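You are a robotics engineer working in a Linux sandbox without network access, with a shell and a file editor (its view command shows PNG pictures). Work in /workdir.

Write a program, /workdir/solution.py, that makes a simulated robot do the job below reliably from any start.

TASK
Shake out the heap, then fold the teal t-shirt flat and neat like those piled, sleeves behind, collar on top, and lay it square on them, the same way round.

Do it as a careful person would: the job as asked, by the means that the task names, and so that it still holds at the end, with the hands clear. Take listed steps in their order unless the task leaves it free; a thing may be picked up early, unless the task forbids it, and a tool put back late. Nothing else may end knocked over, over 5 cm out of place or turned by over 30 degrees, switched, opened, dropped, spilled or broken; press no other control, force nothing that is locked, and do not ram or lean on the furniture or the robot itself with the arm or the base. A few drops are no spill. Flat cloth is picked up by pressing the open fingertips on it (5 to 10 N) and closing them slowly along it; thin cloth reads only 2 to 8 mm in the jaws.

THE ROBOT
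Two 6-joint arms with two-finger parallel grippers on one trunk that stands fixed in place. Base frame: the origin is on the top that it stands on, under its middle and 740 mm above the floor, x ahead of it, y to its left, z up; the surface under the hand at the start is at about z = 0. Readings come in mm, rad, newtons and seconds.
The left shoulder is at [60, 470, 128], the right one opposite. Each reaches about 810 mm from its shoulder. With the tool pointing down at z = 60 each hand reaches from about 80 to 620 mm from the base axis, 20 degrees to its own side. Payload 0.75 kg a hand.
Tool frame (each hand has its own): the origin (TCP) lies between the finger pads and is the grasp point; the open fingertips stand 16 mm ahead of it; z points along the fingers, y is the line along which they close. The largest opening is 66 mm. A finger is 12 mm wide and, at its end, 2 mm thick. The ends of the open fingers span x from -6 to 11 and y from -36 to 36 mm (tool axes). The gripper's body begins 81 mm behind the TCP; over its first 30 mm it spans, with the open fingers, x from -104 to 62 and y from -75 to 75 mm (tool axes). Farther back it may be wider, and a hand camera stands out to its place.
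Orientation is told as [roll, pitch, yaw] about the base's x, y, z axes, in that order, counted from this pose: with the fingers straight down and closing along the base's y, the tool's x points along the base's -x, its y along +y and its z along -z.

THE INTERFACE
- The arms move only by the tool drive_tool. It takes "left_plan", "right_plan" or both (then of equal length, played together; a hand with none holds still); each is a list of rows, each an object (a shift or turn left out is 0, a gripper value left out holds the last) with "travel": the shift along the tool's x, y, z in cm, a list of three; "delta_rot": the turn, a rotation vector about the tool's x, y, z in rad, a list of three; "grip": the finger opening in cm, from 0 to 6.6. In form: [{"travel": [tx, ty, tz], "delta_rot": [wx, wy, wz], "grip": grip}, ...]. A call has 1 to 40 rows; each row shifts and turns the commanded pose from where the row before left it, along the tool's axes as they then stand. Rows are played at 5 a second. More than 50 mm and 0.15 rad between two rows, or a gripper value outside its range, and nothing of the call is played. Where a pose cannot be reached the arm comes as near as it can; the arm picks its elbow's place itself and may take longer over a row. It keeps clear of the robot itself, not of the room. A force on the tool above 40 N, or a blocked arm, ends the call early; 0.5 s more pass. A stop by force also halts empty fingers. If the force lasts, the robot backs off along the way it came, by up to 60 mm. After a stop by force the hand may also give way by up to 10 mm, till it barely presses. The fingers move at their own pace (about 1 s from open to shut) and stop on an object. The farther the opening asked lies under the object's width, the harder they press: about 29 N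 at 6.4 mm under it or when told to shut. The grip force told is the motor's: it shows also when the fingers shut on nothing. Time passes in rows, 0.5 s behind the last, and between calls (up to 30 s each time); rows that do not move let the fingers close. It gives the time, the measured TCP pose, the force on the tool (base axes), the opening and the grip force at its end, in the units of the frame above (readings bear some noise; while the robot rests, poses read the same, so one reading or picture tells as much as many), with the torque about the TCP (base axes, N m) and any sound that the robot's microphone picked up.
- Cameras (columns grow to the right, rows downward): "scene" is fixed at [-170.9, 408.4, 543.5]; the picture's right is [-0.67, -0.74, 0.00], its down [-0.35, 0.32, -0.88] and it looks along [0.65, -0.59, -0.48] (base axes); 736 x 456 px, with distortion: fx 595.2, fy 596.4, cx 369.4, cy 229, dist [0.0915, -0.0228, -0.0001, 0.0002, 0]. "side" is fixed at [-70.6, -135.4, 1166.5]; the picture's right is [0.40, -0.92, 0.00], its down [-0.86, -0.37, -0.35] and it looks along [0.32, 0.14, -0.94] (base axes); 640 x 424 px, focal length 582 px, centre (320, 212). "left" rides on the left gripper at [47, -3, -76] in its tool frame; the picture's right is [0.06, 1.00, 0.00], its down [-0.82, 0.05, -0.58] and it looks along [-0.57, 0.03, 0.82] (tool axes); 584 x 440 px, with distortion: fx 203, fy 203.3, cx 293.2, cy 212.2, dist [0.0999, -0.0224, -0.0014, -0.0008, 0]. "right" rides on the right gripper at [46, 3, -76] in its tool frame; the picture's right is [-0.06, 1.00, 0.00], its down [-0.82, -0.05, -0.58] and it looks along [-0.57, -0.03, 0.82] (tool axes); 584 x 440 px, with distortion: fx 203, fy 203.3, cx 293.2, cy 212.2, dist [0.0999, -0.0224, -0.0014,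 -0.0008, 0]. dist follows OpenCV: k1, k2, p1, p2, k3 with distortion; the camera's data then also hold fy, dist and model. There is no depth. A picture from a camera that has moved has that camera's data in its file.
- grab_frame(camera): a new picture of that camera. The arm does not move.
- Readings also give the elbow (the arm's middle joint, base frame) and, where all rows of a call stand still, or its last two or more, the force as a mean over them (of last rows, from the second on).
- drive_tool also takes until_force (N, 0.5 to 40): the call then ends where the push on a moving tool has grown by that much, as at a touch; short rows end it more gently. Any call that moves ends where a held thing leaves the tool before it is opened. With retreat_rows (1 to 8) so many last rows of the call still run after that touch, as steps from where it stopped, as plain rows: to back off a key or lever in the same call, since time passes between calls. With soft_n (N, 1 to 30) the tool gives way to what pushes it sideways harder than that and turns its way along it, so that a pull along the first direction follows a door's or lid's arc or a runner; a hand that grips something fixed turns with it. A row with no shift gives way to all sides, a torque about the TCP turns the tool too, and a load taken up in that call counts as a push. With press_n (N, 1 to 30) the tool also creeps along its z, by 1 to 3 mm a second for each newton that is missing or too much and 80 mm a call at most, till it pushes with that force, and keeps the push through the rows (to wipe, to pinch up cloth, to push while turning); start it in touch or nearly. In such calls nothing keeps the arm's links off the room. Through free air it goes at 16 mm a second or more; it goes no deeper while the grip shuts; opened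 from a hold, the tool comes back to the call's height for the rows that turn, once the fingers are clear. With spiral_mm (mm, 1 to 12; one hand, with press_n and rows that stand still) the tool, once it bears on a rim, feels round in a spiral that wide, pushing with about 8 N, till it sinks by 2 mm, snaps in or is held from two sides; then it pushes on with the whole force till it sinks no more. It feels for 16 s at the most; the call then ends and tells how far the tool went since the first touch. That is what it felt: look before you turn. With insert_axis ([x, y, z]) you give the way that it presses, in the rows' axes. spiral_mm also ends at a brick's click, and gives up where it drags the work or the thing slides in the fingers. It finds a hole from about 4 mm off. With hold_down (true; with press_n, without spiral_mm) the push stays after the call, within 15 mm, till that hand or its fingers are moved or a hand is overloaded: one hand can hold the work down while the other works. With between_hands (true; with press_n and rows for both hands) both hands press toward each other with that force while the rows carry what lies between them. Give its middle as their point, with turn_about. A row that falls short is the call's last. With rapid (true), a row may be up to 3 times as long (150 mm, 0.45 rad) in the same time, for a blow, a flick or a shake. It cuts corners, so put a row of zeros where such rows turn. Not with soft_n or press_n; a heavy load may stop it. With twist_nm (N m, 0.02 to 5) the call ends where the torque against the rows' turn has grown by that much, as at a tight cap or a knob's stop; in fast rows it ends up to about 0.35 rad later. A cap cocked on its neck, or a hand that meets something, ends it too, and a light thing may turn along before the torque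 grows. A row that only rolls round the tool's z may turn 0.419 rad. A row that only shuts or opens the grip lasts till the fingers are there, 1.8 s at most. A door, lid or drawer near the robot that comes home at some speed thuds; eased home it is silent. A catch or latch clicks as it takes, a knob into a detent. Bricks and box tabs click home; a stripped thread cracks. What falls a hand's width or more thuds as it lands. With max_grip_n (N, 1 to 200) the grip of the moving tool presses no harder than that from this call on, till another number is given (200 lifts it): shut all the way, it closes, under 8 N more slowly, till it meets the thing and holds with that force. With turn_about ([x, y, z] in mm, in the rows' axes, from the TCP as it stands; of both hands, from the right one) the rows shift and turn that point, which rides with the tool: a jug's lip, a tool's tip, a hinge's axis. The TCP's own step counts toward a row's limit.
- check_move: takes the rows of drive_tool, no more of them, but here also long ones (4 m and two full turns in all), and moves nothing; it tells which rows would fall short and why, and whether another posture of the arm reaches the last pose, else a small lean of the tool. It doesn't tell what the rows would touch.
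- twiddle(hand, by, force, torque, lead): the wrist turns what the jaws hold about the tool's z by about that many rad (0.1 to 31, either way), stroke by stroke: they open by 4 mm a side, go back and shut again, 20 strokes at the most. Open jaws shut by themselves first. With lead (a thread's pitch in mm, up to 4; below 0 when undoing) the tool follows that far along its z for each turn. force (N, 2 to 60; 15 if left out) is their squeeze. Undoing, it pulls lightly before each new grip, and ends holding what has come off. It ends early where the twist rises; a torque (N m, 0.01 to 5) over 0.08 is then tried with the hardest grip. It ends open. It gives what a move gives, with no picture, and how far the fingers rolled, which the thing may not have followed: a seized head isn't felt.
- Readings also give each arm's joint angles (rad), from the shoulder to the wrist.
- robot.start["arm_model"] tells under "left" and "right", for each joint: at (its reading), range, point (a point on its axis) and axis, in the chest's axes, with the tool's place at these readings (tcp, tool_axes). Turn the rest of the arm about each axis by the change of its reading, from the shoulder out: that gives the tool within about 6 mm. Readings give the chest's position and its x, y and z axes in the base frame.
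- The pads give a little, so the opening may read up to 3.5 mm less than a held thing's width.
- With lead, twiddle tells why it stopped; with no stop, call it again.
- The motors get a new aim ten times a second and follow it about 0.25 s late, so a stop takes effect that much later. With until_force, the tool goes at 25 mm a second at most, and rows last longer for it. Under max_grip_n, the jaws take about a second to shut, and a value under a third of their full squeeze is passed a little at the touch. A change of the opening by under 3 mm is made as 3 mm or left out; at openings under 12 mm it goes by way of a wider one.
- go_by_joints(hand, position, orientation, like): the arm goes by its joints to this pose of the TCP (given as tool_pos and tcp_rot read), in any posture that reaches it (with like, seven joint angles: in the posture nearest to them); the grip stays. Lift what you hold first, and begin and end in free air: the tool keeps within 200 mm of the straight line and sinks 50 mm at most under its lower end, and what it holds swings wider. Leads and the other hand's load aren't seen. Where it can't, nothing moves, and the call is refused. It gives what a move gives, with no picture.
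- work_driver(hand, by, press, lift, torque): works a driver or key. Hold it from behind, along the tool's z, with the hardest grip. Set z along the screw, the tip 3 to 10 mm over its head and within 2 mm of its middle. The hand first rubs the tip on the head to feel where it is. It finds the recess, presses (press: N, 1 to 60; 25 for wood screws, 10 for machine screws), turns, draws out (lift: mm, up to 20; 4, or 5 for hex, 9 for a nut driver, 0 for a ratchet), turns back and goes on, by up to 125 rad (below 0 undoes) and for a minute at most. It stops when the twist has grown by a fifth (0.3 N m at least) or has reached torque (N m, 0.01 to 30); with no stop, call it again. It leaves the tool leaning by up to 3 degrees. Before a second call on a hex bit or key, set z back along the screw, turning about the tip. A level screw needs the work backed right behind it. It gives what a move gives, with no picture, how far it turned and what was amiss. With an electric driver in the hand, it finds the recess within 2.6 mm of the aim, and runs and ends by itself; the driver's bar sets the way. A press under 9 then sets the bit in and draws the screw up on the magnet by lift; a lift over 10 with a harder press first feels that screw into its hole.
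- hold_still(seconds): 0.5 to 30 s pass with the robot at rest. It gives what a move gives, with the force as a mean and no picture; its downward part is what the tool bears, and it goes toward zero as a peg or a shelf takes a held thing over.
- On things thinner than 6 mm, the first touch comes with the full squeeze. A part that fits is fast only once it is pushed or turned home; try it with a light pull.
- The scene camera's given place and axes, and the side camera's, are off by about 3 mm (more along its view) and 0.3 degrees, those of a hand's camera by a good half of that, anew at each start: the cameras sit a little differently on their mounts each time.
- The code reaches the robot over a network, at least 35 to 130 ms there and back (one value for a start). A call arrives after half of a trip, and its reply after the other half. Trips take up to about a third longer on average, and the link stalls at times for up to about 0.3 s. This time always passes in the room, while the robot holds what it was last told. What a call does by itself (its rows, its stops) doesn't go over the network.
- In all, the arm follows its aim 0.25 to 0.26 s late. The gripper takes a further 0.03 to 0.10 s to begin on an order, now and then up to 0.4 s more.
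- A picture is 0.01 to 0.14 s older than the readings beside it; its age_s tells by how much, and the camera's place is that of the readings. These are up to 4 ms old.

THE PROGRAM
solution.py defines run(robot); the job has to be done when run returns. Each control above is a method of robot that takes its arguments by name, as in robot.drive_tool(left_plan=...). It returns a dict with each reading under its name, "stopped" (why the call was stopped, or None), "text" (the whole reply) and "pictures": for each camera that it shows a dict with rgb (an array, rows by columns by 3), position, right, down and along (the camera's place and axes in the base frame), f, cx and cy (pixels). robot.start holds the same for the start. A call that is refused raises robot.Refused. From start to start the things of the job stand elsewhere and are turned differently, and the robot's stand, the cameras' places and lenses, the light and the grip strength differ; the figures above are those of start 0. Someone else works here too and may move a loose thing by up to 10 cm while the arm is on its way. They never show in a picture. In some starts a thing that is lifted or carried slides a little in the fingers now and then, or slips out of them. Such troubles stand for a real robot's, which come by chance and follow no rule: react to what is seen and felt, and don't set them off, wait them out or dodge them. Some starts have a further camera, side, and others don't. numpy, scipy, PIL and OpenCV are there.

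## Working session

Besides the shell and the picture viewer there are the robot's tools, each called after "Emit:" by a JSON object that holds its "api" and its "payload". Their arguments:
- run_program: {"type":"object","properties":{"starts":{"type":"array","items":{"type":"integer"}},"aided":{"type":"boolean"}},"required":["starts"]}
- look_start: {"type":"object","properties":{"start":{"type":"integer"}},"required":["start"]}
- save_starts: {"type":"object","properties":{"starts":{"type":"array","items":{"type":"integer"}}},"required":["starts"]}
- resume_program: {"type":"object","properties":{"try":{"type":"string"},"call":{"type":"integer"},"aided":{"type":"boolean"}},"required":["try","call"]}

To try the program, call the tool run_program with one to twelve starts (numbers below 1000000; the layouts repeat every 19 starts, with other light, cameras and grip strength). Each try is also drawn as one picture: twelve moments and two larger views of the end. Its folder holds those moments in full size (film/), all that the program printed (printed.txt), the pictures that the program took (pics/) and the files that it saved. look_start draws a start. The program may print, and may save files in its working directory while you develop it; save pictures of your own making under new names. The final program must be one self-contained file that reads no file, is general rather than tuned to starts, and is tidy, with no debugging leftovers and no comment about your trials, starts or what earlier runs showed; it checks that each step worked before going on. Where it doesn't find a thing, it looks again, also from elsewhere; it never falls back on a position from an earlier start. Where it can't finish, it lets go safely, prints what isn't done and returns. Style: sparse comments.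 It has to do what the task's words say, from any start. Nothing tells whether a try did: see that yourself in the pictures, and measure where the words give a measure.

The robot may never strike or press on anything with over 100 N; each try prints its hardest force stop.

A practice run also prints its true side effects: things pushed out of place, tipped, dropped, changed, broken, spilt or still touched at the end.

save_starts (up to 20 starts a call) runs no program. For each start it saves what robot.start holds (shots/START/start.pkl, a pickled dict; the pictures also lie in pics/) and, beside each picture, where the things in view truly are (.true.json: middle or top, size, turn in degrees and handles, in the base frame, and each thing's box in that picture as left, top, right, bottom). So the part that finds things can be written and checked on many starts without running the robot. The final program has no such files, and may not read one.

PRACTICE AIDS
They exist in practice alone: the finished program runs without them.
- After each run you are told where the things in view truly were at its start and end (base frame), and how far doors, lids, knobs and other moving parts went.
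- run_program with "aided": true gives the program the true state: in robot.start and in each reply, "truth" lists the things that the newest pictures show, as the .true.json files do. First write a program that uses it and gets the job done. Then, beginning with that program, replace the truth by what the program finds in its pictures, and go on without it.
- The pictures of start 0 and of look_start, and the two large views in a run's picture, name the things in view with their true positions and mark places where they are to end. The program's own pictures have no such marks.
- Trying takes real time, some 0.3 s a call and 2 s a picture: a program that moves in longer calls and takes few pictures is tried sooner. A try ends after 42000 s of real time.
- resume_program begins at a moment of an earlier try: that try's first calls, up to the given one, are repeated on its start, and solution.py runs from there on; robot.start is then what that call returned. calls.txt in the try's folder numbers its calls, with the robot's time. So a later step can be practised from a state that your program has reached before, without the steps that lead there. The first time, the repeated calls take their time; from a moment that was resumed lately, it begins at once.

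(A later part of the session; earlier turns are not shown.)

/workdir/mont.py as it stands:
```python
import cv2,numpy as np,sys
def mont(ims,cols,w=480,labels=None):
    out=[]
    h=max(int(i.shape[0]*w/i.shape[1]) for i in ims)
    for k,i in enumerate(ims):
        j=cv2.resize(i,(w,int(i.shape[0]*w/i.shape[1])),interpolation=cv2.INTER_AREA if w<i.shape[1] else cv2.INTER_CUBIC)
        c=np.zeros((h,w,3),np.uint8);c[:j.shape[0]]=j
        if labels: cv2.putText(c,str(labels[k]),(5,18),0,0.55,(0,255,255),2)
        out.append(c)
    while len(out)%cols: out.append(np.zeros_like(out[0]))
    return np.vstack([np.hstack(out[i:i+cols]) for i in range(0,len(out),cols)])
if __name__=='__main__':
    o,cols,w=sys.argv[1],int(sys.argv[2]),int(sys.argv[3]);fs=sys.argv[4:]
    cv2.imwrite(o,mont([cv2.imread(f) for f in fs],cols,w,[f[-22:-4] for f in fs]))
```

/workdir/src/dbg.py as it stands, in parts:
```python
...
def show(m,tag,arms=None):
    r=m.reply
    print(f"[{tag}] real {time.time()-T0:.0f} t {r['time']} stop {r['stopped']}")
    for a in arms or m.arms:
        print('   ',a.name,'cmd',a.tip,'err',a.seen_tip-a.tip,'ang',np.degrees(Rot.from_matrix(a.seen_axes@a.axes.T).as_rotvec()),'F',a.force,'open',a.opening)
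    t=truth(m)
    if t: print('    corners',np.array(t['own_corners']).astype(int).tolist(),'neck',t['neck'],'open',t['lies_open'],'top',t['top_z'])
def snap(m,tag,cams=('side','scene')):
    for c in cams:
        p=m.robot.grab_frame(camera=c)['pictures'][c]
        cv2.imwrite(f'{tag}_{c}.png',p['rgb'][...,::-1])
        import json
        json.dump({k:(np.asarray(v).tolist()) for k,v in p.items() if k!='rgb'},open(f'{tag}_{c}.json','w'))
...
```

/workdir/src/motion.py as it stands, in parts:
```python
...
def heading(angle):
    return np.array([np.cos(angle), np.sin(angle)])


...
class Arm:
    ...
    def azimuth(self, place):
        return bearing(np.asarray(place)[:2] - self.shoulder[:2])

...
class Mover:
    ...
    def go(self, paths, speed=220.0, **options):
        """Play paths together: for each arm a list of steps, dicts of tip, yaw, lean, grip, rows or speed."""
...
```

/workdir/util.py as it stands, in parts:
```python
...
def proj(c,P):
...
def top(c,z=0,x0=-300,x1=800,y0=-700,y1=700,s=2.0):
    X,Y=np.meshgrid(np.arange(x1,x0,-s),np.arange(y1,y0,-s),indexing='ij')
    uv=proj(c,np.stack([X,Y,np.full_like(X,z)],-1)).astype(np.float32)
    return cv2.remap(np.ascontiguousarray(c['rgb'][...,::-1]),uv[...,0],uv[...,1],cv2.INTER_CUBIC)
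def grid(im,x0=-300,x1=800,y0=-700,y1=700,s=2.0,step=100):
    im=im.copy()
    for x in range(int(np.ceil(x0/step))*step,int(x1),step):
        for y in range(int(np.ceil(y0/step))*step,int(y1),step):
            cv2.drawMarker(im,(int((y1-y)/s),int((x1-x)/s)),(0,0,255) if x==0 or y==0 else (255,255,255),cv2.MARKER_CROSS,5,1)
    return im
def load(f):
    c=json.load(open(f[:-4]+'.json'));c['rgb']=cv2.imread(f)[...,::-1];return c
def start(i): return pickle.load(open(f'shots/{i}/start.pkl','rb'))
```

View /workdir/v/a.png

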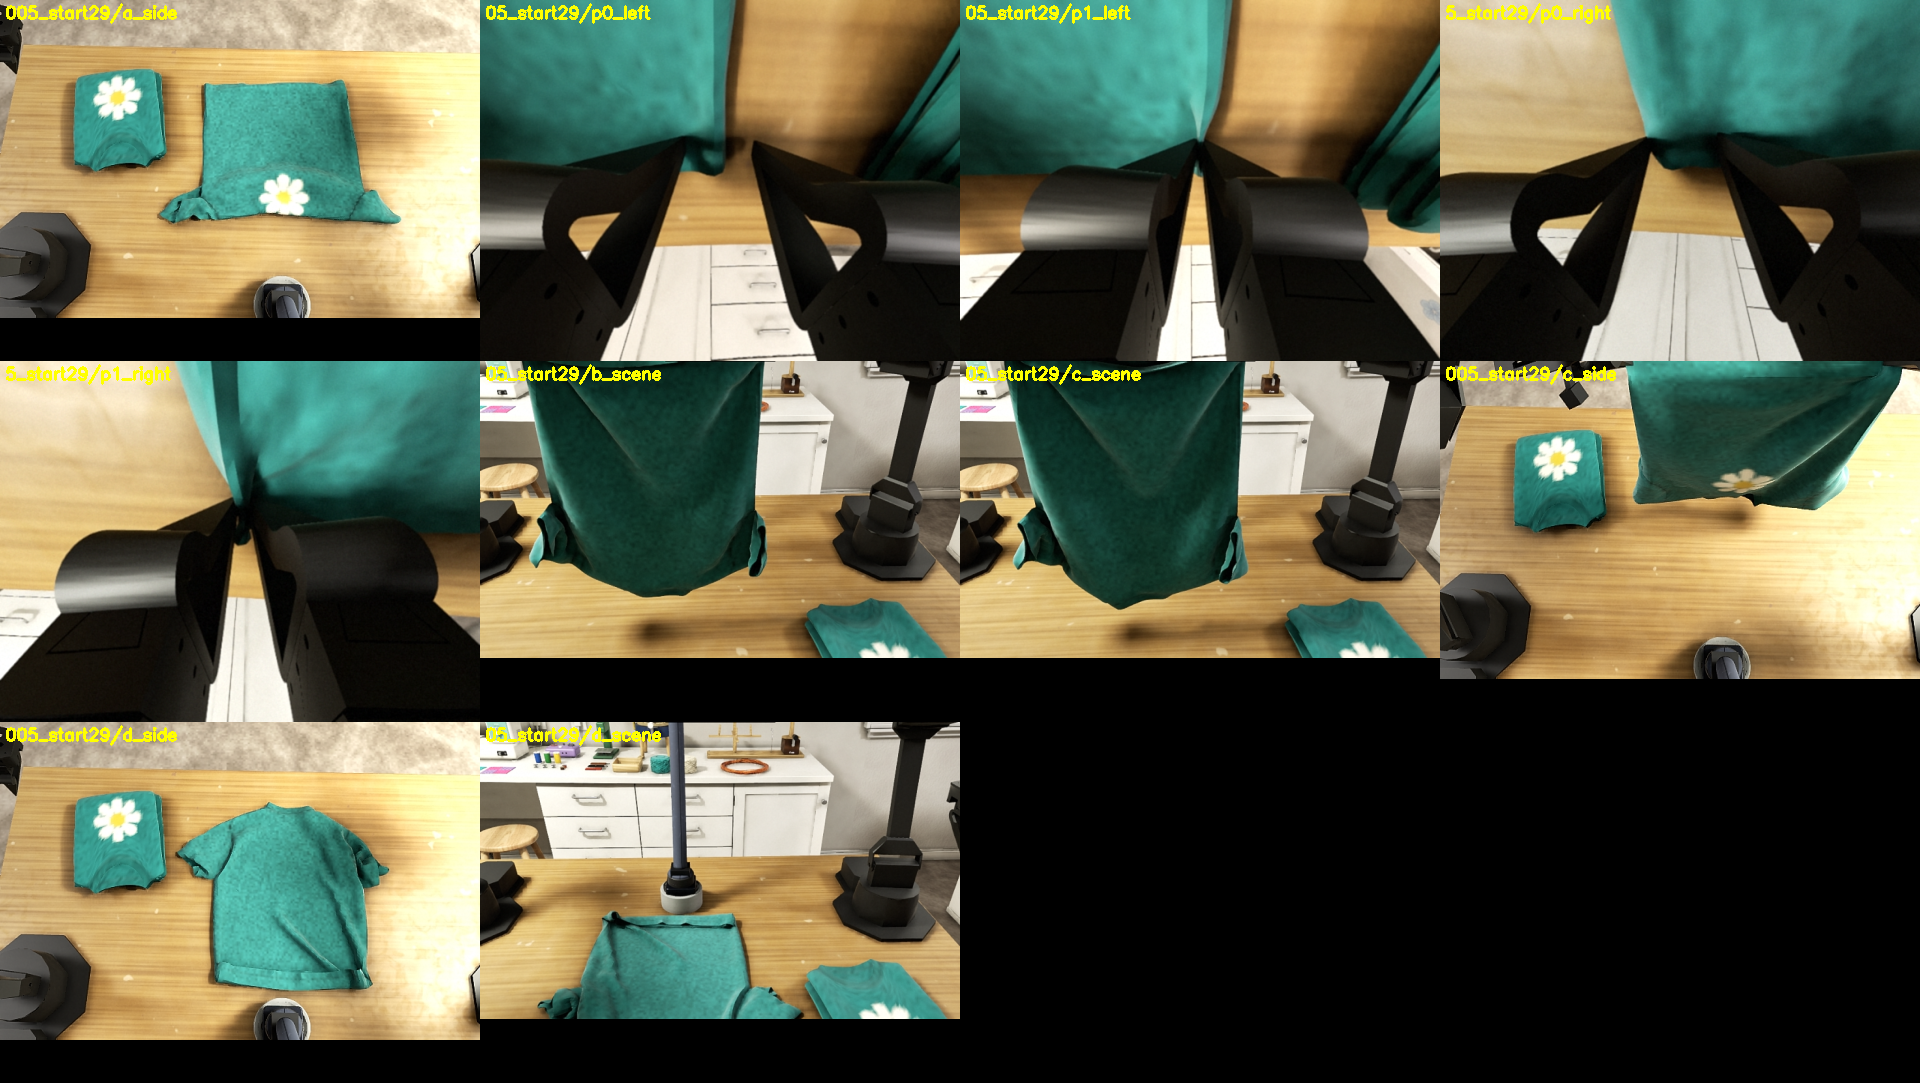

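```bash
cd /workdir; python3 -c "
from util import *
k=dict(x0=0,x1=560,y0=-280,y1=480,s=.8)
a=grid(top(load('runs/005_start29/d_side.png'),3,**k),**k,step=50)
b=grid(top(load('runs/005_start29/a_side.png'),42,**k),**k,step=50)
cv2.imwrite('v/a.png',np.hstack([a,b]))
"
```

```text
(no output)
```

View /workdir/v/a.png

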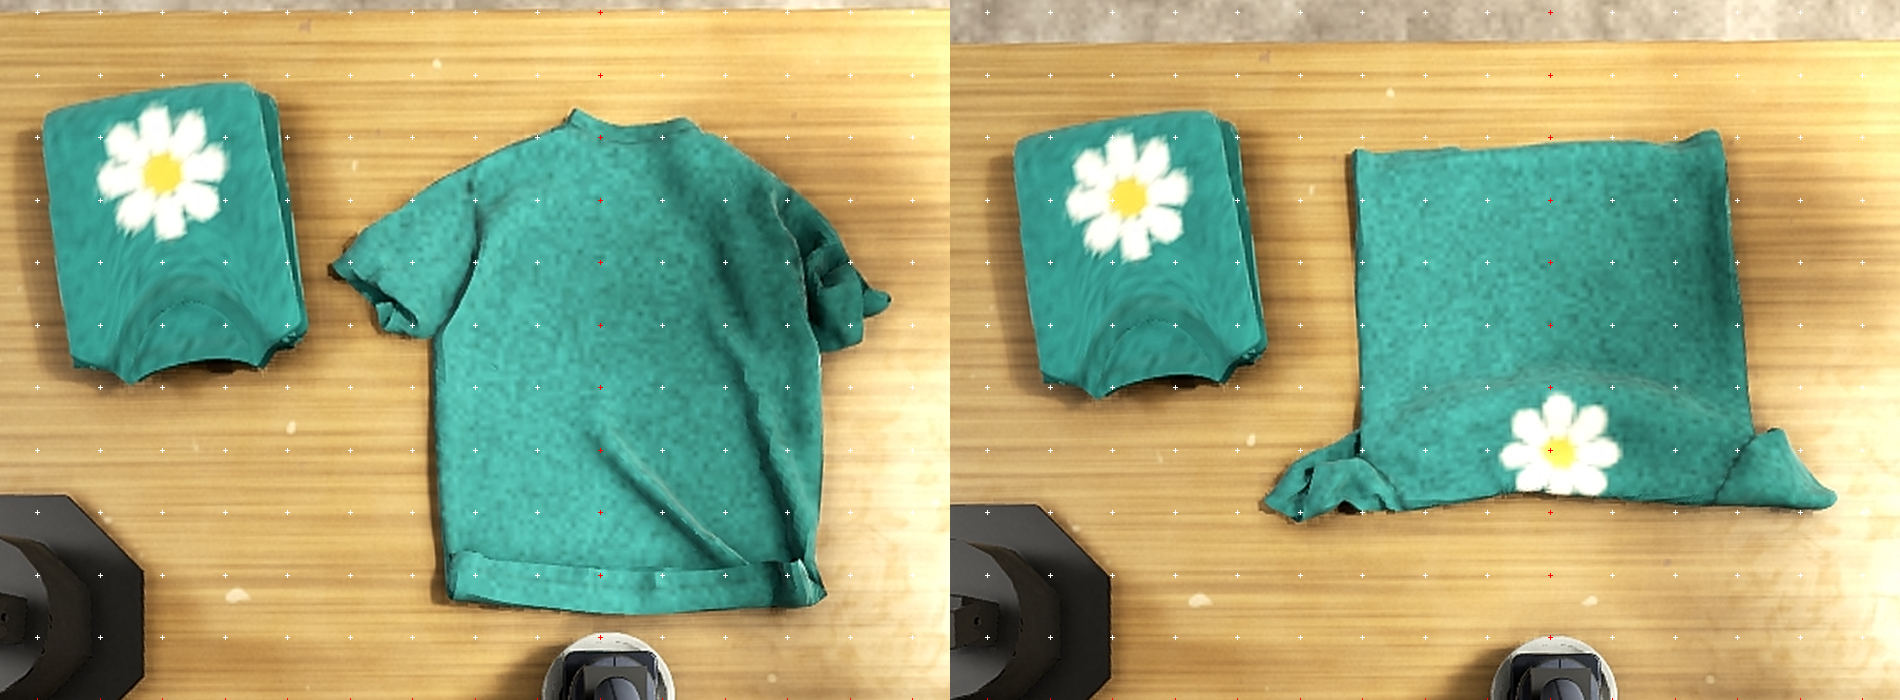

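```bash
cd /workdir; cat > reg.py <<'E'
from util import *
from scipy.spatial.transform import Rotation as Rot
from scipy.optimize import least_squares
def rays(c,uv):
    K=np.array([[c['f'],0,c['cx']],[0,c.get('fy',c['f']),c['cy']],[0,0,1]])
    n=cv2.undistortPointsIter(uv.reshape(-1,1,2).astype(np.float64),K,np.array(c.get('dist',[0]*5),float),None,None,(3,50,1e-6)).reshape(-1,2)
    return n
def moved(c,x):
    R=Rot.from_rotvec(x[:3]);d=dict(c)
    for k in('right','down','along'): d[k]=R.apply(np.array(c[k],float))
    d['position']=np.array(c['position'])+x[3:]
    return d
def prep(im):
    g=cv2.cvtColor(im,cv2.COLOR_BGR2GRAY).astype(np.float32)
    hsv=cv2.cvtColor(im,cv2.COLOR_BGR2HSV)
    m=((hsv[...,0]>8)&(hsv[...,0]<30)&(hsv[...,2]>70)&(hsv[...,1]>50)).astype(np.float32)
    m=cv2.morphologyEx(m,cv2.MORPH_CLOSE,np.ones((9,9)));m=cv2.erode(m,np.ones((5,5)))
    l=np.log(g+5)
    h=cv2.GaussianBlur(l*m,(0,0),.8)/(cv2.GaussianBlur(m,(0,0),.8)+1e-3)-cv2.GaussianBlur(l*m,(0,0),5)/(cv2.GaussianBlur(m,(0,0),5)+1e-3)
    return h*m,m
if __name__=='__main__':
    ims=[]
    for i in (4,6,13,17):
        s=start(i);a=top(s['pictures']['side'])
        for h in('left','right'):
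            b=top(s['pictures'][h]);ims.append(cv2.addWeighted(a,.5,b,.5,0))
    cv2.imwrite('v/a.png',mont(ims,4,480))
    for i in range(38):
        s=start(i)
        out=[]
        for h in('left','right'):
            c=s['pictures'][h];im=c['rgb'];hsv=cv2.cvtColor(im,cv2.COLOR_RGB2HSV)
            t=json.load(open(f'shots/{i}/pics/000_{h}.true.json'))['things']
            t=[x for x in t if x['name'].startswith('folded') and x['centre'][2]>20]
            if not t: continue
            t=t[0];y=np.radians(t['yaw']);P=np.array(t['centre'])+[0,0,10]+45*np.array([np.sin(y),-np.cos(y),0])
            uv=proj(c,P)
            m=((hsv[...,0]>21)&(hsv[...,0]<35)&(hsv[...,1]>140)&(hsv[...,2]>100)).astype(np.uint8)
            n,lab,st,ce=cv2.connectedComponentsWithStats(m)
            ok=[k for k in range(1,n) if 15<st[k,4]<600 and np.linalg.norm(ce[k]-uv)<40]
            if ok:
                k=max(ok,key=lambda k:st[k,4]);print(i,h,uv.round(),(ce[k]-uv).round(1),'px;',np.degrees((ce[k]-uv)/203).round(1))
E
python3 reg.py
```

```text
0 left [318. 237.] [3.5 1.7] px; [1.  0.5]
1 left [297. 251.] [-5.4 -8.3] px; [-1.5 -2.3]
1 right [446. 248.] [  4.2 -12.2] px; [ 1.2 -3.4]
2 left [313. 228.] [5.5 2.9] px; [1.5 0.8]
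4 right [298.  49.] [-19.4   0.9] px; [-5.5  0.3]
5 left [404. 117.] [ 8.1 -8.6] px; [ 2.3 -2.4]
8 left [324. 238.] [-12.1   4.9] px; [-3.4  1.4]
8 right [471. 226.] [-14.8  16.1] px; [-4.2  4.5]
10 left [388. 176.] [-16.2  -9.5] px; [-4.6 -2.7]
11 left [381. 171.] [-6.3  1.8] px; [-1.8  0.5]
12 left [384. 104.] [-8.5 -3.7] px; [-2.4 -1. ]
14 right [605. 175.] [-32.2   4.5] px; [-9.1  1.3]
16 left [313. 206.] [-10.3  -8.9] px; [-2.9 -2.5]
17 right [536. 189.] [-19.7  -6.4] px; [-5.6 -1.8]
19 left [284. 243.] [4.1 4. ] px; [1.1 1.1]
20 left [278. 237.] [-8.9 -4.9] px; [-2.5 -1.4]
21 left [318. 227.] [6.6 1.9] px; [1.9 0.5]
23 right [221.  95.] [-8.8 17.8] px; [-2.5  5. ]
24 left [415. 112.] [  9.5 -10.2] px; [ 2.7 -2.9]
25 right [604. 114.] [-30.2  -9.6] px; [-8.5 -2.7]
26 left [366. 225.] [-1.7  4.8] px; [-0.5  1.4]
27 left [305. 241.] [-11.1   4.9] px; [-3.1  1.4]
29 left [345. 178.] [-16.   -8.2] px; [-4.5 -2.3]
30 left [424. 185.] [-2.9 -3.7] px; [-0.8 -1.1]
31 left [366. 103.] [-9.3 -3.4] px; [-2.6 -1. ]
33 left [394. 175.] [-13.7  -8.8] px; [-3.9 -2.5]
33 right [605. 174.] [-30.    1.1] px; [-8.5  0.3]
35 left [342. 201.] [-10.   -8.4] px; [-2.8 -2.4]
36 left [ 73. 133.] [-15.   -2.7] px; [-4.2 -0.8]
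```

View /workdir/v/a.png

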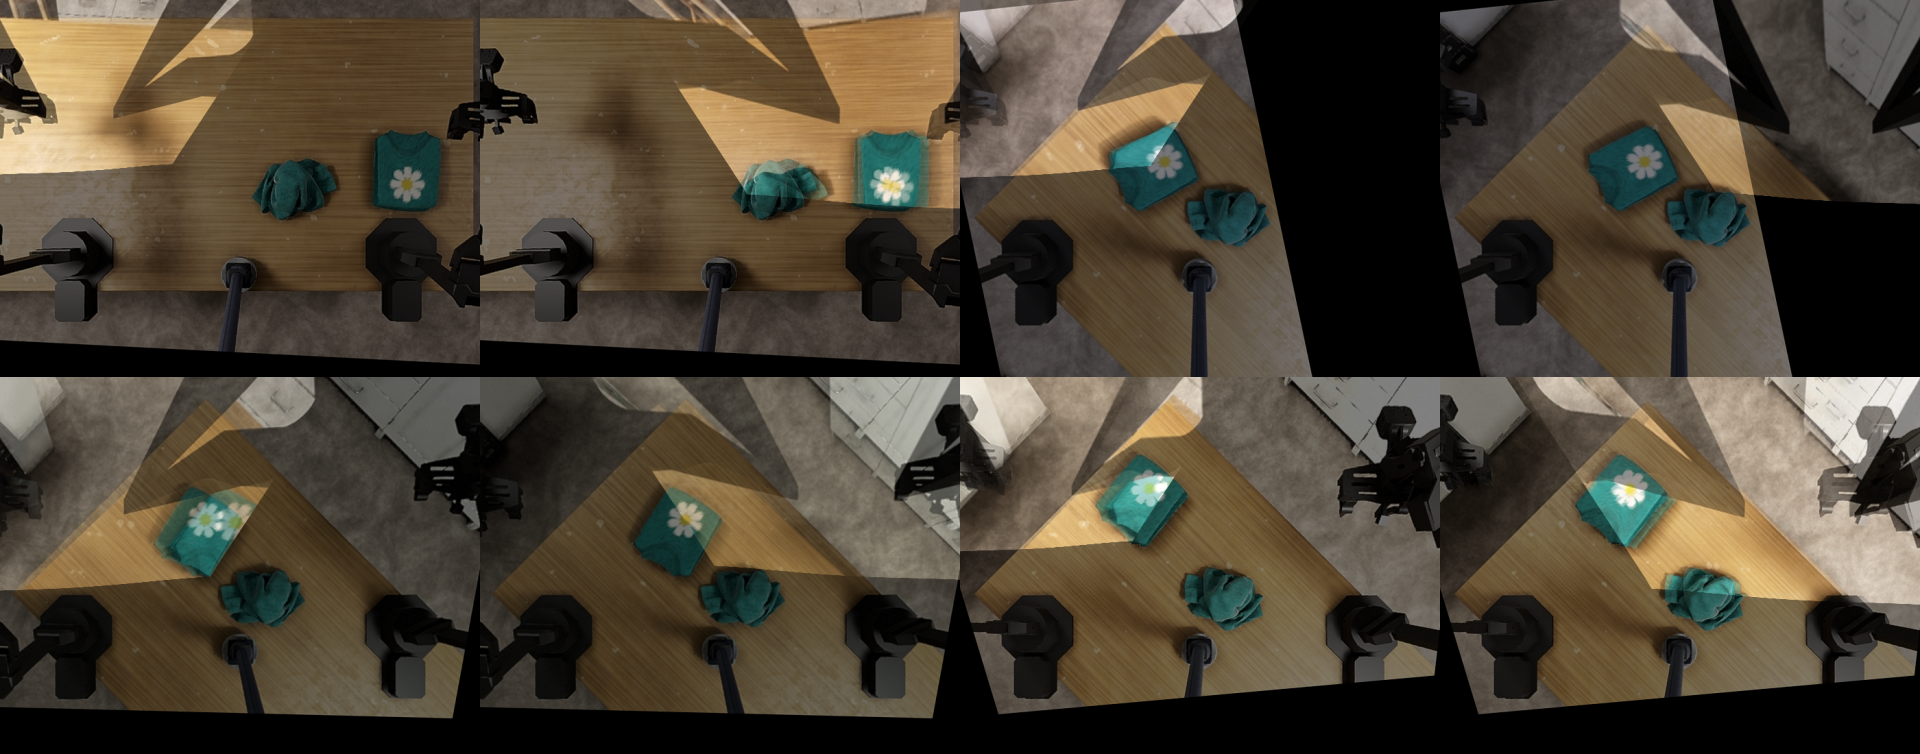

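```bash
cd /workdir; cat > src/e4.py <<'E'

def run(robot):
    m=Mover(robot);L,R=m.arms
    m.go({a:[dict(tip=np.array([200,a.shoulder[1]*1.4,280.]),yaw=np.sign(a.shoulder[1])*.9,lean=np.zeros(2))] for a in m.arms})
    snap(m,'ref')
    rng=np.random.default_rng(1);log=[]
    for a in m.arms:
        s=np.sign(a.shoulder[1]);home=dict(tip=a.tip.copy(),yaw=a.yaw,lean=np.zeros(2))
        m.go({a:[dict(tip=np.array([330,s*400,280.]),yaw=0)]})
        for k in range(16):
            p=np.array([rng.uniform(180,420),rng.uniform(-150,200)*s,rng.uniform(140,230)])
            yaw=a.azimuth(p)+rng.uniform(-1.7,1.7)
            lean=heading(rng.uniform(0,6.28))*rng.uniform(0,.5)-heading(yaw)*.15
            m.go({a:[dict(tip=p,yaw=yaw,lean=lean),dict(rows=1)]});show(m,'p',[a])
            pic=robot.grab_frame(camera=a.name)['pictures'][a.name]
            log.append((a.name,{k:v for k,v in m.reply.items() if k not in('pictures','text')},pic,a.tip.copy(),a.axes.copy()))
        m.go({a:[dict(tip=np.array([330,s*400,280.]),yaw=0,lean=np.zeros(2)),home]})
    pickle.dump((robot.start['arm_model'],log),open('log.pkl','wb'))
E
cat src/motion.py src/dbg.py src/e4.py > solution.py
```

```text
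(no output)
```

Emit:
{"api": "run_program", "payload": {"starts": [4,14,10,8]}}

```text
start 4: the program ran to its end; ended at 110 s after 71 calls; force stops 0; side effects: none; picture: runs/006_start4/film.png
truly, at the start (base frame, mm): teal t-shirt middle [248.0, -155.0, 32.0], its own corners (two of the hem, then the upper outer ends) [[174.0, -127.0, 1.0], [244.0, -149.0, 1.0], [254.0, -265.0, 1.0], [229.0, -62.0, 1.0]], the middle of its top edge [316.0, -209.0, 5.0], 20% lying open; folded teal t-shirt middle [301.0, -481.0, 31.0], turned -92.0 degrees; folded teal t-shirt middle [299.0, -481.0, 10.0], turned -95.0 degrees
truly, at the end (base frame, mm): teal t-shirt middle [248.0, -155.0, 32.0], its own corners (two of the hem, then the upper outer ends) [[174.0, -127.0, 1.0], [244.0, -149.0, 1.0], [254.0, -265.0, 1.0], [229.0, -62.0, 1.0]], the middle of its top edge [316.0, -209.0, 5.0], 20% lying open; folded teal t-shirt middle [301.0, -481.0, 31.0], turned -92.0 degrees; folded teal t-shirt middle [299.0, -481.0, 10.0], turned -95.0 degrees
 [ 12.9 -13.9   3.4] open 66.1
[p] real 44 t 53.8 stop None
    left cmd [ 379.5 -128.   214.3] err [-0.7  1.9 -8.1] ang [ 1.5 -0.2  0.3] F [-6.9 14.5 -3.6] open 66.1
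[p] real 46 t 55.8 stop None
    left cmd [345.9 -87.5 175.7] err [ 2.2  1.2 -7. ] ang [ 0.9 -0.3  0.3] F [-7.6 20.9 -6.7] open 66.1
[p] real 54 t 67.9 stop None
    right cmd [205.4 -71.6 174.2] err [ 2.7 -1.5 -3.4] ang [-0.8 -0.8 -0.3] F [ -5.2 -14.4  -5. ] open 66.1
[p] real 57 t 71.4 stop None
    right cmd [388.2 -71.2 212.9] err [  1.2   1.3 -17. ] ang [-2.3  1.1  0.1] F [ 3.   3.2 -2.8] open 66.1
[p] real 58 t 73.7 stop None
    right cmd [419.1  64.9 163.1] err [ 2.7 -1.9 -6. ] ang [-1.4 -0.3  0.1] F [ -9.2 -10.6  -0.9] open 66.1
[p] real 61 t 76.8 stop None
    right cmd [347.5 105.  173.9] err [  2.   -0.3 -22.9] ang [-2.3  0.8 -0.3] F [ 6.1 12.3 -1.1] open 66.1
[p] real 63 t 79.3 stop None
    right cmd [ 320.8 -143.9  205.4] err [  1.8   4.  -10.8] ang [-1.7  0.6 -0. ] F [14.1 12.5  4.8] open 66.1
[p] real 65 t 81.4 stop None
    right cmd [206.3  78.9 165.5] err [-0.3 -1.6 -6.3] ang [-1.4 -0.3  0.2] F [ -6.4 -18.   -3. ] open 66.1
[p] real 67 t 83.9 stop None
    right cmd [ 413.2 -121.1  211.2] err [  4.4   1.4 -16.1] ang [-1.9  1.1 -0.2] F [ 3.6  3.6 -5.4] open 66.1
[p] real 69 t 85.8 stop None
    right cmd [345.5 -25.1 146.9] err [-0.   0.1 -3.8] ang [-1.1  0.   0.2] F [ -9.8 -16.2  -4.1] open 66.1
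[p] real 72 t 88.3 stop None
    right cmd [ 301.5 -124.8  166.6] err [  1.1   0.7 -12.1] ang [-1.7  0.3 -0.2] F [ 9.  14.8  2.8] open 66.1
[p] real 73 t 90.0 stop None
    right cmd [411.6   9.4 166.6] err [-0.8 -2.9 -5.8] ang [-1.1  0.2 -0.5] F [ -9.5 -15.9  -5.1] open 66.1
[p] real 75 t 91.8 stop None
    right cmd [225.1  12.6 160.9] err [  3.4   1.2 -15.7] ang [-2.1 -0.2 -0.2] F [ 7.9 17.7  1.8] open 66.1
[p] real 78 t 95.8 stop None
    right cmd [330.1 -92.8 186.9] err [-0.5  0.4 -2.6] ang [-0.9 -0.2  0.2] F [-12.8 -10.   -5.3] open 66.1
[p] real 80 t 97.5 stop None
    right cmd [ 228.3 -195.9  208.2] err [ 1.6  2.2 -5. ] ang [-0.9  0.2 -0.1] F [ 7.8 11.6  1. ] open 66.1
[p] real 82 t 99.4 stop None
    right cmd [271.6 -26.3 141.5] err [ 1.6 -2.6 -4.5] ang [-1.2 -0.3 -0.3] F [ -5.7 -15.4  -3.4] open 66.1
[p] real 84 t 102.1 stop None
    right cmd [359.6  -5.  158.8] err [-1.2  0.4 -3.9] ang [-1.   0.1 -0.2] F [-1.6 -2.2  1.2] open 66.1
[p] real 86 t 104.8 stop None
    right cmd [419.8  58.2 216.4] err [ -1.2   2.9 -22.5] ang [-2.4  0.9  0.3] F [ 6.7 14.   1. ] open 66.1

start 14: the program ran to its end; ended at 111 s after 71 calls; force stops 0; side effects: none; picture: runs/006_start14/film.png
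truly, at the start (base frame, mm): teal t-shirt middle [254.0, 26.0, 32.0], its own corners (two of the hem, then the upper outer ends) [[333.0, 31.0, 1.0], [261.0, 22.0, 1.0], [204.0, 124.0, 1.0], [310.0, -51.0, 1.0]], the middle of its top edge [170.0, 47.0, 5.0], 21% lying open; folded teal t-shirt middle [344.0, 372.0, 31.0], turned 74.0 degrees; folded teal t-shirt middle [346.0, 369.0, 10.0], turned 71.0 degrees
truly, at the end (base frame, mm): teal t-shirt middle [254.0, 26.0, 32.0], its own corners (two of the hem, then the upper outer ends) [[333.0, 31.0, 1.0], [261.0, 22.0, 1.0], [204.0, 124.0, 1.0], [310.0, -51.0, 1.0]], the middle of its top edge [170.0, 47.0, 5.0], 21% lying open; folded teal t-shirt middle [344.0, 372.0, 31.0], turned 74.0 degrees; folded teal t-shirt middle [346.0, 369.0, 10.0], turned 71.0 degrees
 ang [ 0.9  0.3 -0.4] F [ 13.8 -14.    5.5] open 66.0
[p] real 45 t 55.3 stop None
    left cmd [ 379.5 -128.   214.3] err [-2.5  1.5 -3.6] ang [0.8 0.1 0.2] F [-9.1 18.5 -5.2] open 66.0
[p] real 47 t 57.3 stop None
    left cmd [345.9 -87.5 175.7] err [-1.6 -0.4 -0.1] ang [ 0.3 -0.5 -0. ] F [-4.7 13.1 -3.2] open 66.0
[p] real 55 t 69.3 stop None
    right cmd [205.4 -71.6 174.2] err [ 0.5 -3.1 -0.7] ang [ 0.5 -0.6 -0.2] F [ -6.5 -15.9  -6.1] open 66.0
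[p] real 58 t 72.8 stop None
    right cmd [388.2 -71.2 212.9] err [  1.2  -0.2 -10.9] ang [-0.6  0.9  0.1] F [8.1 8.8 1.1] open 66.0
[p] real 60 t 75.1 stop None
    right cmd [419.1  64.9 163.1] err [ 2.8 -2.6  2.7] ang [-0.2  0.2  0.2] F [-10.9  -9.4  -1.3] open 66.0
[p] real 62 t 78.0 stop None
    right cmd [347.5 105.  173.9] err [  0.6   1.6 -15.2] ang [-1.   0.9 -0.2] F [11.8 23.1  3.8] open 66.0
[p] real 65 t 80.5 stop None
    right cmd [ 320.8 -143.9  205.4] err [ 0.9  0.1 -7. ] ang [-0.5  0.7 -0. ] F [13.8 13.9  5.2] open 66.0
[p] real 67 t 82.7 stop None
    right cmd [206.3  78.9 165.5] err [ 0.2 -1.6  3.1] ang [-0.3 -0.4 -0. ] F [ -5.8 -15.4  -4.3] open 66.0
[p] real 69 t 85.1 stop None
    right cmd [ 413.2 -121.1  211.2] err [ 3.   4.6 -9.9] ang [-0.4  1.2 -0.1] F [15.1 14.7  5.8] open 66.0
[p] real 70 t 87.0 stop None
    right cmd [345.5 -25.1 146.9] err [ 1.1 -1.8  2.6] ang [-0.1  0.2  0.3] F [-11.  -14.5  -5.2] open 66.0
[p] real 73 t 89.5 stop None
    right cmd [ 301.5 -124.8  166.6] err [ 2.1  0.5 -4. ] ang [-0.2  0.5 -0.3] F [10.3 14.3  4.1] open 66.0
[p] real 74 t 91.2 stop None
    right cmd [411.6   9.4 166.6] err [-0.7 -3.2  1.2] ang [0.  0.7 0.1] F [-11.1 -18.6  -5.3] open 66.0
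[p] real 76 t 93.1 stop None
    right cmd [225.1  12.6 160.9] err [-0.2  2.5 -9. ] ang [-0.9 -0.1 -0.1] F [ 7.  16.6  2.5] open 66.0
[p] real 80 t 97.0 stop None
    right cmd [330.1 -92.8 186.9] err [-0.2 -0.8  0.1] ang [-0. -0.  0.] F [-10.8  -9.3  -4.2] open 66.0
[p] real 81 t 98.7 stop None
    right cmd [ 228.3 -195.9  208.2] err [ 3.7  0.3 -2.6] ang [0.4 0.3 0. ] F [ 8.3 11.3  2.4] open 66.0
[p] real 83 t 100.7 stop None
    right cmd [271.6 -26.3 141.5] err [-0.  -0.5  0.5] ang [ 0.1 -0.3 -0.4] F [ -7.2 -18.7  -6. ] open 66.0
[p] real 85 t 103.3 stop None
    right cmd [359.6  -5.  158.8] err [-1.6  0.7  3.1] ang [-0.2  0.2  0. ] F [ -9.2 -17.5  -5.3] open 66.0
[p] real 87 t 106.0 stop None
    right cmd [419.8  58.2 216.4] err [ -0.9   1.3 -13.5] ang [-1.   0.6  0.4] F [12.9 24.4  6.1] open 66.0

start 10: the program ran to its end; ended at 109 s after 71 calls; force stops 0; side effects: none; picture: runs/006_start10/film.png
truly, at the start (base frame, mm): teal t-shirt middle [248.0, 14.0, 32.0], its own corners (two of the hem, then the upper outer ends) [[325.0, -2.0, 1.0], [253.0, 8.0, 1.0], [225.0, 122.0, 1.0], [282.0, -74.0, 1.0]], the middle of its top edge [172.0, 57.0, 5.0], 20% lying open; folded teal t-shirt middle [359.0, 337.0, 31.0], turned 98.0 degrees; folded teal t-shirt middle [359.0, 329.0, 10.0], turned 95.0 degrees
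truly, at the end (base frame, mm): teal t-shirt middle [248.0, 14.0, 32.0], its own corners (two of the hem, then the upper outer ends) [[325.0, -2.0, 1.0], [253.0, 8.0, 1.0], [225.0, 122.0, 1.0], [282.0, -74.0, 1.0]], the middle of its top edge [172.0, 57.0, 5.0], 20% lying open; folded teal t-shirt middle [359.0, 337.0, 31.0], turned 98.0 degrees
6.3] ang [ 0.3  0.5 -0.6] F [ 13.8 -13.1   4.3] open 66.0
[p] real 44 t 54.2 stop None
    left cmd [ 379.5 -128.   214.3] err [-0.3  1.9  2.3] ang [ 0.2 -0.2  0. ] F [ 1.4 -3.   4.7] open 66.0
[p] real 46 t 56.0 stop None
    left cmd [345.9 -87.5 175.7] err [ 0.6  0.6 -2.2] ang [0.3 0.  0.2] F [-8.2 22.4 -7.8] open 66.0
[p] real 54 t 68.0 stop None
    right cmd [205.4 -71.6 174.2] err [-2.1  0.3  2.8] ang [ 0.2 -0.6 -0.3] F [ -4.7 -16.1  -6.5] open 66.0
[p] real 57 t 71.4 stop None
    right cmd [388.2 -71.2 212.9] err [  1.8  -0.8 -10.1] ang [-1.   0.8  0.2] F [ 5.5  5.6 -0.3] open 66.0
[p] real 59 t 73.6 stop None
    right cmd [419.1  64.9 163.1] err [ 0.3 -3.1  4.6] ang [ 0.  -0.4  0. ] F [-2.1 -2.3  2.7] open 66.0
[p] real 61 t 76.5 stop None
    right cmd [347.5 105.  173.9] err [  0.7   0.2 -15.4] ang [-1.5  0.9 -0.1] F [11.  18.1  2.8] open 66.0
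[p] real 63 t 78.9 stop None
    right cmd [ 320.8 -143.9  205.4] err [ 2.1 -1.8 -3.4] ang [-0.8  0.5 -0.3] F [14.6 13.8  6.4] open 66.0
[p] real 65 t 80.9 stop None
    right cmd [206.3  78.9 165.5] err [-1.3 -4.1  3.4] ang [-0.6 -0.3  0.1] F [ -7.3 -17.6  -4.3] open 66.0
[p] real 67 t 83.3 stop None
    right cmd [ 413.2 -121.1  211.2] err [-0.9  2.9 -7.6] ang [-0.7  0.8 -0.2] F [ 4.7  4.5 -2.3] open 66.0
[p] real 69 t 85.1 stop None
    right cmd [345.5 -25.1 146.9] err [1.4 0.5 6.4] ang [ 0.5 -0.6  0.2] F [2.3 2.8 6.5] open 66.0
[p] real 71 t 87.6 stop None
    right cmd [ 301.5 -124.8  166.6] err [ 1.9  0.8 -4.3] ang [-0.7  0.5 -0. ] F [ 9.5 14.9  3.7] open 66.0
[p] real 73 t 89.2 stop None
    right cmd [411.6   9.4 166.6] err [-1.8 -4.3  3.4] ang [-0.1  0.3 -0.4] F [ -9.9 -17.2  -4.1] open 66.0
[p] real 75 t 91.0 stop None
    right cmd [225.1  12.6 160.9] err [ 2.1  0.3 -7.6] ang [-1.1 -0.1 -0.1] F [ 9.4 19.5  3.6] open 66.0
[p] real 78 t 94.8 stop None
    right cmd [330.1 -92.8 186.9] err [-1.5 -1.6  0.5] ang [ 0.3 -0.3  0.1] F [-12.8 -11.8  -5.5] open 66.0
[p] real 79 t 96.4 stop None
    right cmd [ 228.3 -195.9  208.2] err [ 2.8  2.6 -4.2] ang [ 0.1 -0.2 -0.2] F [ 7.9 10.   1.2] open 66.0
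[p] real 81 t 98.3 stop None
    right cmd [271.6 -26.3 141.5] err [-2.7 -0.7  0.8] ang [ 0.1 -0.2 -0.1] F [ -6.4 -16.3  -3.9] open 66.0
[p] real 83 t 101.0 stop None
    right cmd [359.6  -5.  158.8] err [-1.4 -1.  -2.9] ang [-0.5  0.3 -0.3] F [ 6.5 12.7  4.7] open 66.0
[p] real 85 t 103.6 stop None
    right cmd [419.8  58.2 216.4] err [ -1.1   0.  -13.3] ang [-1.7  0.6  0.2] F [-2.  -2.4 -5.3] open 66.0

start 8: the program ran to its end; ended at 114 s after 71 calls; force stops 0; side effects: none; picture: runs/006_start8/film.png
truly, at the start (base frame, mm): teal t-shirt middle [275.0, -76.0, 32.0], its own corners (two of the hem, then the upper outer ends) [[323.0, -139.0, 1.0], [276.0, -84.0, 1.0], [328.0, 20.0, 1.0], [242.0, -165.0, 1.0]], the middle of its top edge [246.0, 6.0, 5.0], 21% lying open; folded teal t-shirt middle [493.0, 154.0, 31.0], turned 79.0 degrees; folded teal t-shirt middle [498.0, 152.0, 10.0], turned 76.0 degrees
truly, at the end (base frame, mm): teal t-shirt middle [275.0, -76.0, 32.0], its own corners (two of the hem, then the upper outer ends) [[323.0, -139.0, 1.0], [276.0, -84.0, 1.0], [328.0, 20.0, 1.0], [242.0, -165.0, 1.0]], the middle of its top edge [246.0, 6.0, 5.0], 21% lying open
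3] ang [ 0.2  0.5 -0.3] F [ 13.8 -14.4   6. ] open 66.0
[p] real 45 t 56.5 stop None
    left cmd [ 379.5 -128.   214.3] err [-1.6  1.2 -0.5] ang [0.7 0.2 0.3] F [-8.3 18.9 -4.9] open 66.0
[p] real 47 t 58.4 stop None
    left cmd [345.9 -87.5 175.7] err [0.7 1.1 1.8] ang [-0.1 -0.2  0.3] F [-5.2 14.1 -4.6] open 66.0
[p] real 55 t 70.6 stop None
    right cmd [205.4 -71.6 174.2] err [ 0.4 -1.1  0.1] ang [-0.3 -0.5 -0.3] F [ -5.8 -16.5  -6.7] open 66.0
[p] real 58 t 74.2 stop None
    right cmd [388.2 -71.2 212.9] err [  1.6   0.2 -10.7] ang [-1.   1.   0.4] F [7.6 9.1 1.7] open 66.0
[p] real 60 t 76.5 stop None
    right cmd [419.1  64.9 163.1] err [ 0.7 -1.6 -2.7] ang [-0.7  0.4  0.1] F [-15.2 -17.   -5.7] open 66.0
[p] real 63 t 79.5 stop None
    right cmd [347.5 105.  173.9] err [  1.4   1.4 -16.4] ang [-1.5  0.8 -0.1] F [14.4 28.1  6.6] open 66.0
[p] real 65 t 82.1 stop None
    right cmd [ 320.8 -143.9  205.4] err [ 2.1  2.9 -7.3] ang [-0.7  0.5 -0.2] F [14.5 13.3  5.3] open 66.0
[p] real 67 t 84.2 stop None
    right cmd [206.3  78.9 165.5] err [-1.8  2.3  0.2] ang [-0.5 -0.3 -0. ] F [ -7.7 -20.   -6.6] open 66.0
[p] real 70 t 86.8 stop None
    right cmd [ 413.2 -121.1  211.2] err [ 1.4  4.3 -5.5] ang [-0.7  1.1 -0.3] F [-5.5 -4.8 -8.4] open 66.0
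[p] real 72 t 88.8 stop None
    right cmd [345.5 -25.1 146.9] err [1.3 1.8 4.5] ang [ 0.  -0.1  0.3] F [-5.5 -7.6  0.5] open 66.0
[p] real 74 t 91.5 stop None
    right cmd [ 301.5 -124.8  166.6] err [ 0.4  1.5 -6.1] ang [-0.6  0.6 -0. ] F [ 9.8 16.1  3.4] open 66.0
[p] real 76 t 93.3 stop None
    right cmd [411.6   9.4 166.6] err [ 0.6 -4.1  0.9] ang [-0.6  0.2 -0.2] F [-10.5 -15.6  -4.1] open 66.0
[p] real 78 t 95.2 stop None
    right cmd [225.1  12.6 160.9] err [  3.7   3.  -11. ] ang [-1.3 -0.1 -0.1] F [10.4 20.2  3.5] open 66.0
[p] real 81 t 99.2 stop None
    right cmd [330.1 -92.8 186.9] err [-0.5 -0.5  1.6] ang [-0.  -0.1 -0.1] F [-14.8 -11.3  -6.9] open 66.0
[p] real 82 t 101.0 stop None
    right cmd [ 228.3 -195.9  208.2] err [ 4.9  0.1 -1.3] ang [-0.2  0.3 -0.3] F [ 7.4 10.1  2.7] open 66.0
[p] real 84 t 102.9 stop None
    right cmd [271.6 -26.3 141.5] err [1.8 1.6 3. ] ang [-0.3 -0.  -0.2] F [ -5.2 -12.7  -2.6] open 66.0
[p] real 86 t 105.7 stop None
    right cmd [359.6  -5.  158.8] err [-1.5  1.3 -0.8] ang [-0.2  0.1 -0.1] F [-0.9 -1.5  0.3] open 66.0
[p] real 89 t 108.5 stop None
    right cmd [419.8  58.2 216.4] err [ -0.9   0.5 -15.1] ang [-1.6  0.9  0. ] F [ 5.4 11.1  0. ] open 66.0
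```

```bash
cd /workdir; cat > reg2.py <<'E'
from reg import *
import sys
S=2.0;K=dict(x0=-200,x1=760,y0=-640,y1=640,s=S)
def world(px): return np.stack([K['x1']-px[:,1]*S,K['y1']-px[:,0]*S,0*px[:,0]],-1)
def matches(ref,rm,c,R,half=22):
    b,bm=prep(top(c,0,**K))
    X,Y=np.meshgrid(np.arange(K['x1'],K['x0'],-S),np.arange(K['y1'],K['y0'],-S),indexing='ij')
    p=np.array(c['position']);bm=bm*(np.hypot(X-p[0],Y-p[1])<p[2]*1.5);b*=bm
    P=[];Q=[];W=[]
    for v in range(half+R,b.shape[0]-half-R,14):
        for u in range(half+R,b.shape[1]-half-R,14):
            if bm[v-half:v+half+1,u-half:u+half+1].mean()<.8 or rm[v-half:v+half+1,u-half:u+half+1].mean()<.7: continue
            r=cv2.matchTemplate(ref[v-half-R:v+half+R+1,u-half-R:u+half+R+1],b[v-half:v+half+1,u-half:u+half+1],cv2.TM_CCOEFF_NORMED)
            j,i=np.unravel_index(r.argmax(),r.shape)
            if r[j,i]<.45 or min(i,j)==0 or max(i,j)==2*R: continue
            H=-np.array([[r[j,i+1]+r[j,i-1]-2*r[j,i],(r[j+1,i+1]+r[j-1,i-1]-r[j+1,i-1]-r[j-1,i+1])/4],[0,r[j+1,i]+r[j-1,i]-2*r[j,i]]]);H[1,0]=H[0,1]
            g=np.array([r[j,i+1]-r[j,i-1],r[j+1,i]-r[j-1,i]])/2
            if np.linalg.eigvalsh(H)[0]<=0.002: continue
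            d=np.clip(np.linalg.solve(H,g),-1,1)
            P.append([u,v]);Q.append([u+i-R+d[0],v+j-R+d[1]])
    if len(P)<8: return None
    return proj(c,world(np.array(P,float))),world(np.array(Q))
def register(ref,rm,c):
    x=np.zeros(6)
    for R in (22,10,4):
        m=matches(ref,rm,moved(c,x),R)
        if m is None: return None
        uv,Wd=m
        for sc in ((8,3,1.5) if R>4 else (1,)):
            x=least_squares(lambda x:np.r_[(proj(moved(c,x),Wd)-uv).ravel(),x[3:]/30],x,loss='cauchy',f_scale=sc,x_scale=[.01]*3+[3]*3).x
    e=np.linalg.norm(proj(moved(c,x),Wd)-uv,axis=1)
    return x,uv[e<2.5],Wd[e<2.5],len(e)
if __name__=='__main__':
  for st in sys.argv[1:]:
    d=f'runs/006_start{st}/'
    ref,rm=prep(top(load(d+'ref_side.png'),0,**K))
    model,log=pickle.load(open(d+'log.pkl','rb'));out=[]
    for name,r,c,tip,axes in log:
        g=register(ref,rm,c)
        if g is None or len(g[1])<15: continue
        x=g[0];t=np.array(r[name+'_tool_pos'])+16*axes[:,2]
        dt=Rot.from_rotvec(x[:3]).apply(t-c['position'])+c['position']+x[3:]-t
        out.append((name,r,{k:v for k,v in c.items() if k!='rgb'},g,t,dt))
        if st==sys.argv[1]: print(name,len(g[1]),g[3],'tip',t.round(),'rot',np.degrees(x[:3]).round(1),'cam',x[3:].round(1),'tiperr',dt.round(1))
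    for n in('left','right'):
        D=np.array([o[-1] for o in out if o[0]==n]);print(st,n,len(D),'mean',D.mean(0).round(1),'std',D.std(0).round(1))
    pickle.dump((model,out),open(f'v/reg{st}.pkl','wb'))
E
time python3 reg2.py 14 4 10 8
```

```text
left 27 34 tip [301. 185. 155.] rot [ 0.3  5.2 -2.1] cam [18.5 22.8  0.5] tiperr [11.5 22.9 -0.5]
left 72 89 tip [380.  -6. 189.] rot [ 4.4  1.1 -2.1] cam [7.1 4.3 3.7] tiperr [ 3.8 12.2  0.9]
left 91 104 tip [261. 122. 159.] rot [ 3.8  1.8 -1.5] cam [11.2 10.1  6.4] tiperr [ 7.8 15.9  4.9]
left 83 88 tip [228. -57. 208.] rot [ 3.3  0.2 -3.2] cam [9.8 9.  0.8] tiperr [ 5.9 15.2 -2.7]
left 98 106 tip [411. 100. 188.] rot [3.4 2.5 0.2] cam [7.6 6.9 5. ] tiperr [ 3.5 12.8  3.2]
left 119 119 tip [ 303. -109.  195.] rot [ 2.8 -0.1 -3.7] cam [ 7.1 10.  -2.3] tiperr [ 2.8 12.8 -5.6]
left 46 47 tip [191.  34. 173.] rot [ 3.4  0.8 -3. ] cam [ 9.5  8.5 -0.1] tiperr [ 6.4 16.1 -1.6]
left 106 107 tip [321. -57. 215.] rot [ 3.3  0.3 -3.1] cam [ 8.  10.4  0. ] tiperr [ 3.5 13.6 -4.5]
left 81 87 tip [216. 135. 195.] rot [ 3.9  1.5 -1.7] cam [ 7.5 11.   6.1] tiperr [ 6.2 15.6  7.2]
left 104 104 tip [ 225. -117.  216.] rot [ 4.4 -0.1 -1.9] cam [ 8.8 10.4 -2.6] tiperr [ 7.7 14.6 -5.5]
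left 81 84 tip [ 244. -146.  196.] rot [ 4.2 -0.3 -2.1] cam [ 9.5 10.6 -3.2] tiperr [ 7.5 13.6 -7.7]
left 72 79 tip [232.  70. 204.] rot [ 3.9  1.4 -1.9] cam [ 8.1 11.9  1.9] tiperr [ 7.2 16.4  3.3]
left 36 39 tip [395.  -3. 194.] rot [ 2.8 -1.7 -4.5] cam [-0.9  3.9  3.2] tiperr [-3.1 10.9 -0.8]
left 88 94 tip [377. 158. 191.] rot [ 3.   2.4 -2. ] cam [9.1 8.9 3.7] tiperr [ 3.7 14.   1.7]
left 66 68 tip [ 377. -127.  211.] rot [ 4.5  0.5 -1.3] cam [10.6  6.8 -1.9] tiperr [ 8.2 11.3 -8.6]
left 120 125 tip [344. -88. 176.] rot [ 4.5  0.6 -0.9] cam [ 9.2  6.5 -1.1] tiperr [ 7.5 13.9 -4.5]
right 76 77 tip [206. -75. 174.] rot [1.5 0.7 1.6] cam [-1.3  3.9  1.1] tiperr [-2.8  5.8  1.8]
right 82 90 tip [390. -71. 202.] rot [ 1.4 -0.9  1.7] cam [-2.4  0.1  2.9] tiperr [-1.7  3.5  4.2]
right 43 53 tip [422.  62. 166.] rot [ 4.  -2.   0.9] cam [ -3.4 -12.8  -2.8] tiperr [-1.  -6.2  1.3]
right 31 31 tip [348. 107. 159.] rot [ 1.5 -0.4  1.7] cam [ 2.3 -1.8  3.8] tiperr [0.6 1.2 6. ]
right 127 133 tip [ 322. -144.  198.] rot [ 1.8 -0.4  1.3] cam [-0.9  1.   2.6] tiperr [-0.5  4.5  3.2]
right 52 54 tip [206.  77. 169.] rot [ 1.9 -0.5  1.2] cam [-1.8  0.1  1.1] tiperr [-2.1  3.4  2.9]
right 91 99 tip [ 417. -116.  201.] rot [ 1.2 -0.4  1.9] cam [0.1 3.1 3.2] tiperr [-0.7  5.   4.1]
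right 57 62 tip [347. -27. 150.] rot [ 1.8 -0.   2. ] cam [ 1.2 -1.   2.7] tiperr [-0.1  2.8  3.9]
right 44 46 tip [ 304. -124.  162.] rot [ 1.1 -0.1  1.7] cam [-1.4  5.1  1.5] tiperr [-2.2  6.5  2.1]
right 55 60 tip [411.   6. 168.] rot [ 1.2 -0.8  2.1] cam [-2.   0.9  2. ] tiperr [-2.8  2.9  3.2]
right 19 24 tip [225.  15. 152.] rot [ 2.5 -0.4  0.7] cam [-2.6 -0.1 -0.3] tiperr [-2.7  2.4  1.5]
right 80 84 tip [330. -94. 187.] rot [ 2.  -1.   0.7] cam [-1.1  0.6  2.8] tiperr [0.1 3.9 4. ]
right 138 144 tip [ 232. -196.  206.] rot [ 1.6 -0.   1.5] cam [-2.8  2.3  2.4] tiperr [-2.8  5.6  2.4]
right 60 61 tip [271. -27. 142.] rot [1.1 0.1 1.9] cam [-1.7  2.6  1.6] tiperr [-2.8  5.4  2. ]
right 81 89 tip [358.  -4. 162.] rot [0.7 0.1 2.1] cam [-1.3  4.2  2.6] tiperr [-2.5  5.2  2.9]
right 45 46 tip [419.  60. 203.] rot [ 0.3 -0.7  2.1] cam [-0.7  1.   3.1] tiperr [-2.6  3.3  4.2]
14 left 16 mean [ 5.6 14.5 -1.3] std [3.2 2.7 4.5]
14 right 16 mean [-1.7  3.5  3.1] std [1.2 2.8 1.2]
4 left 16 mean [3.8 3.2 1.8] std [2.9 2.9 2.3]
4 right 16 mean [0.8 0.1 3.2] std [2.5 1.7 3.7]
10 left 16 mean [ 6.6  7.8 -2.2] std [2.6 2.4 5.3]
10 right 16 mean [6.3 1.4 0.3] std [2.  2.1 3.1]
8 left 15 mean [ 2.6 12.5  0.9] std [3.3 2.  2.3]
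8 right 14 mean [ 1.  -4.2  3.4] std [2.4 1.6 2.9]
real	0m39.996s
user	0m36.398s
sys	0m3.544s
```

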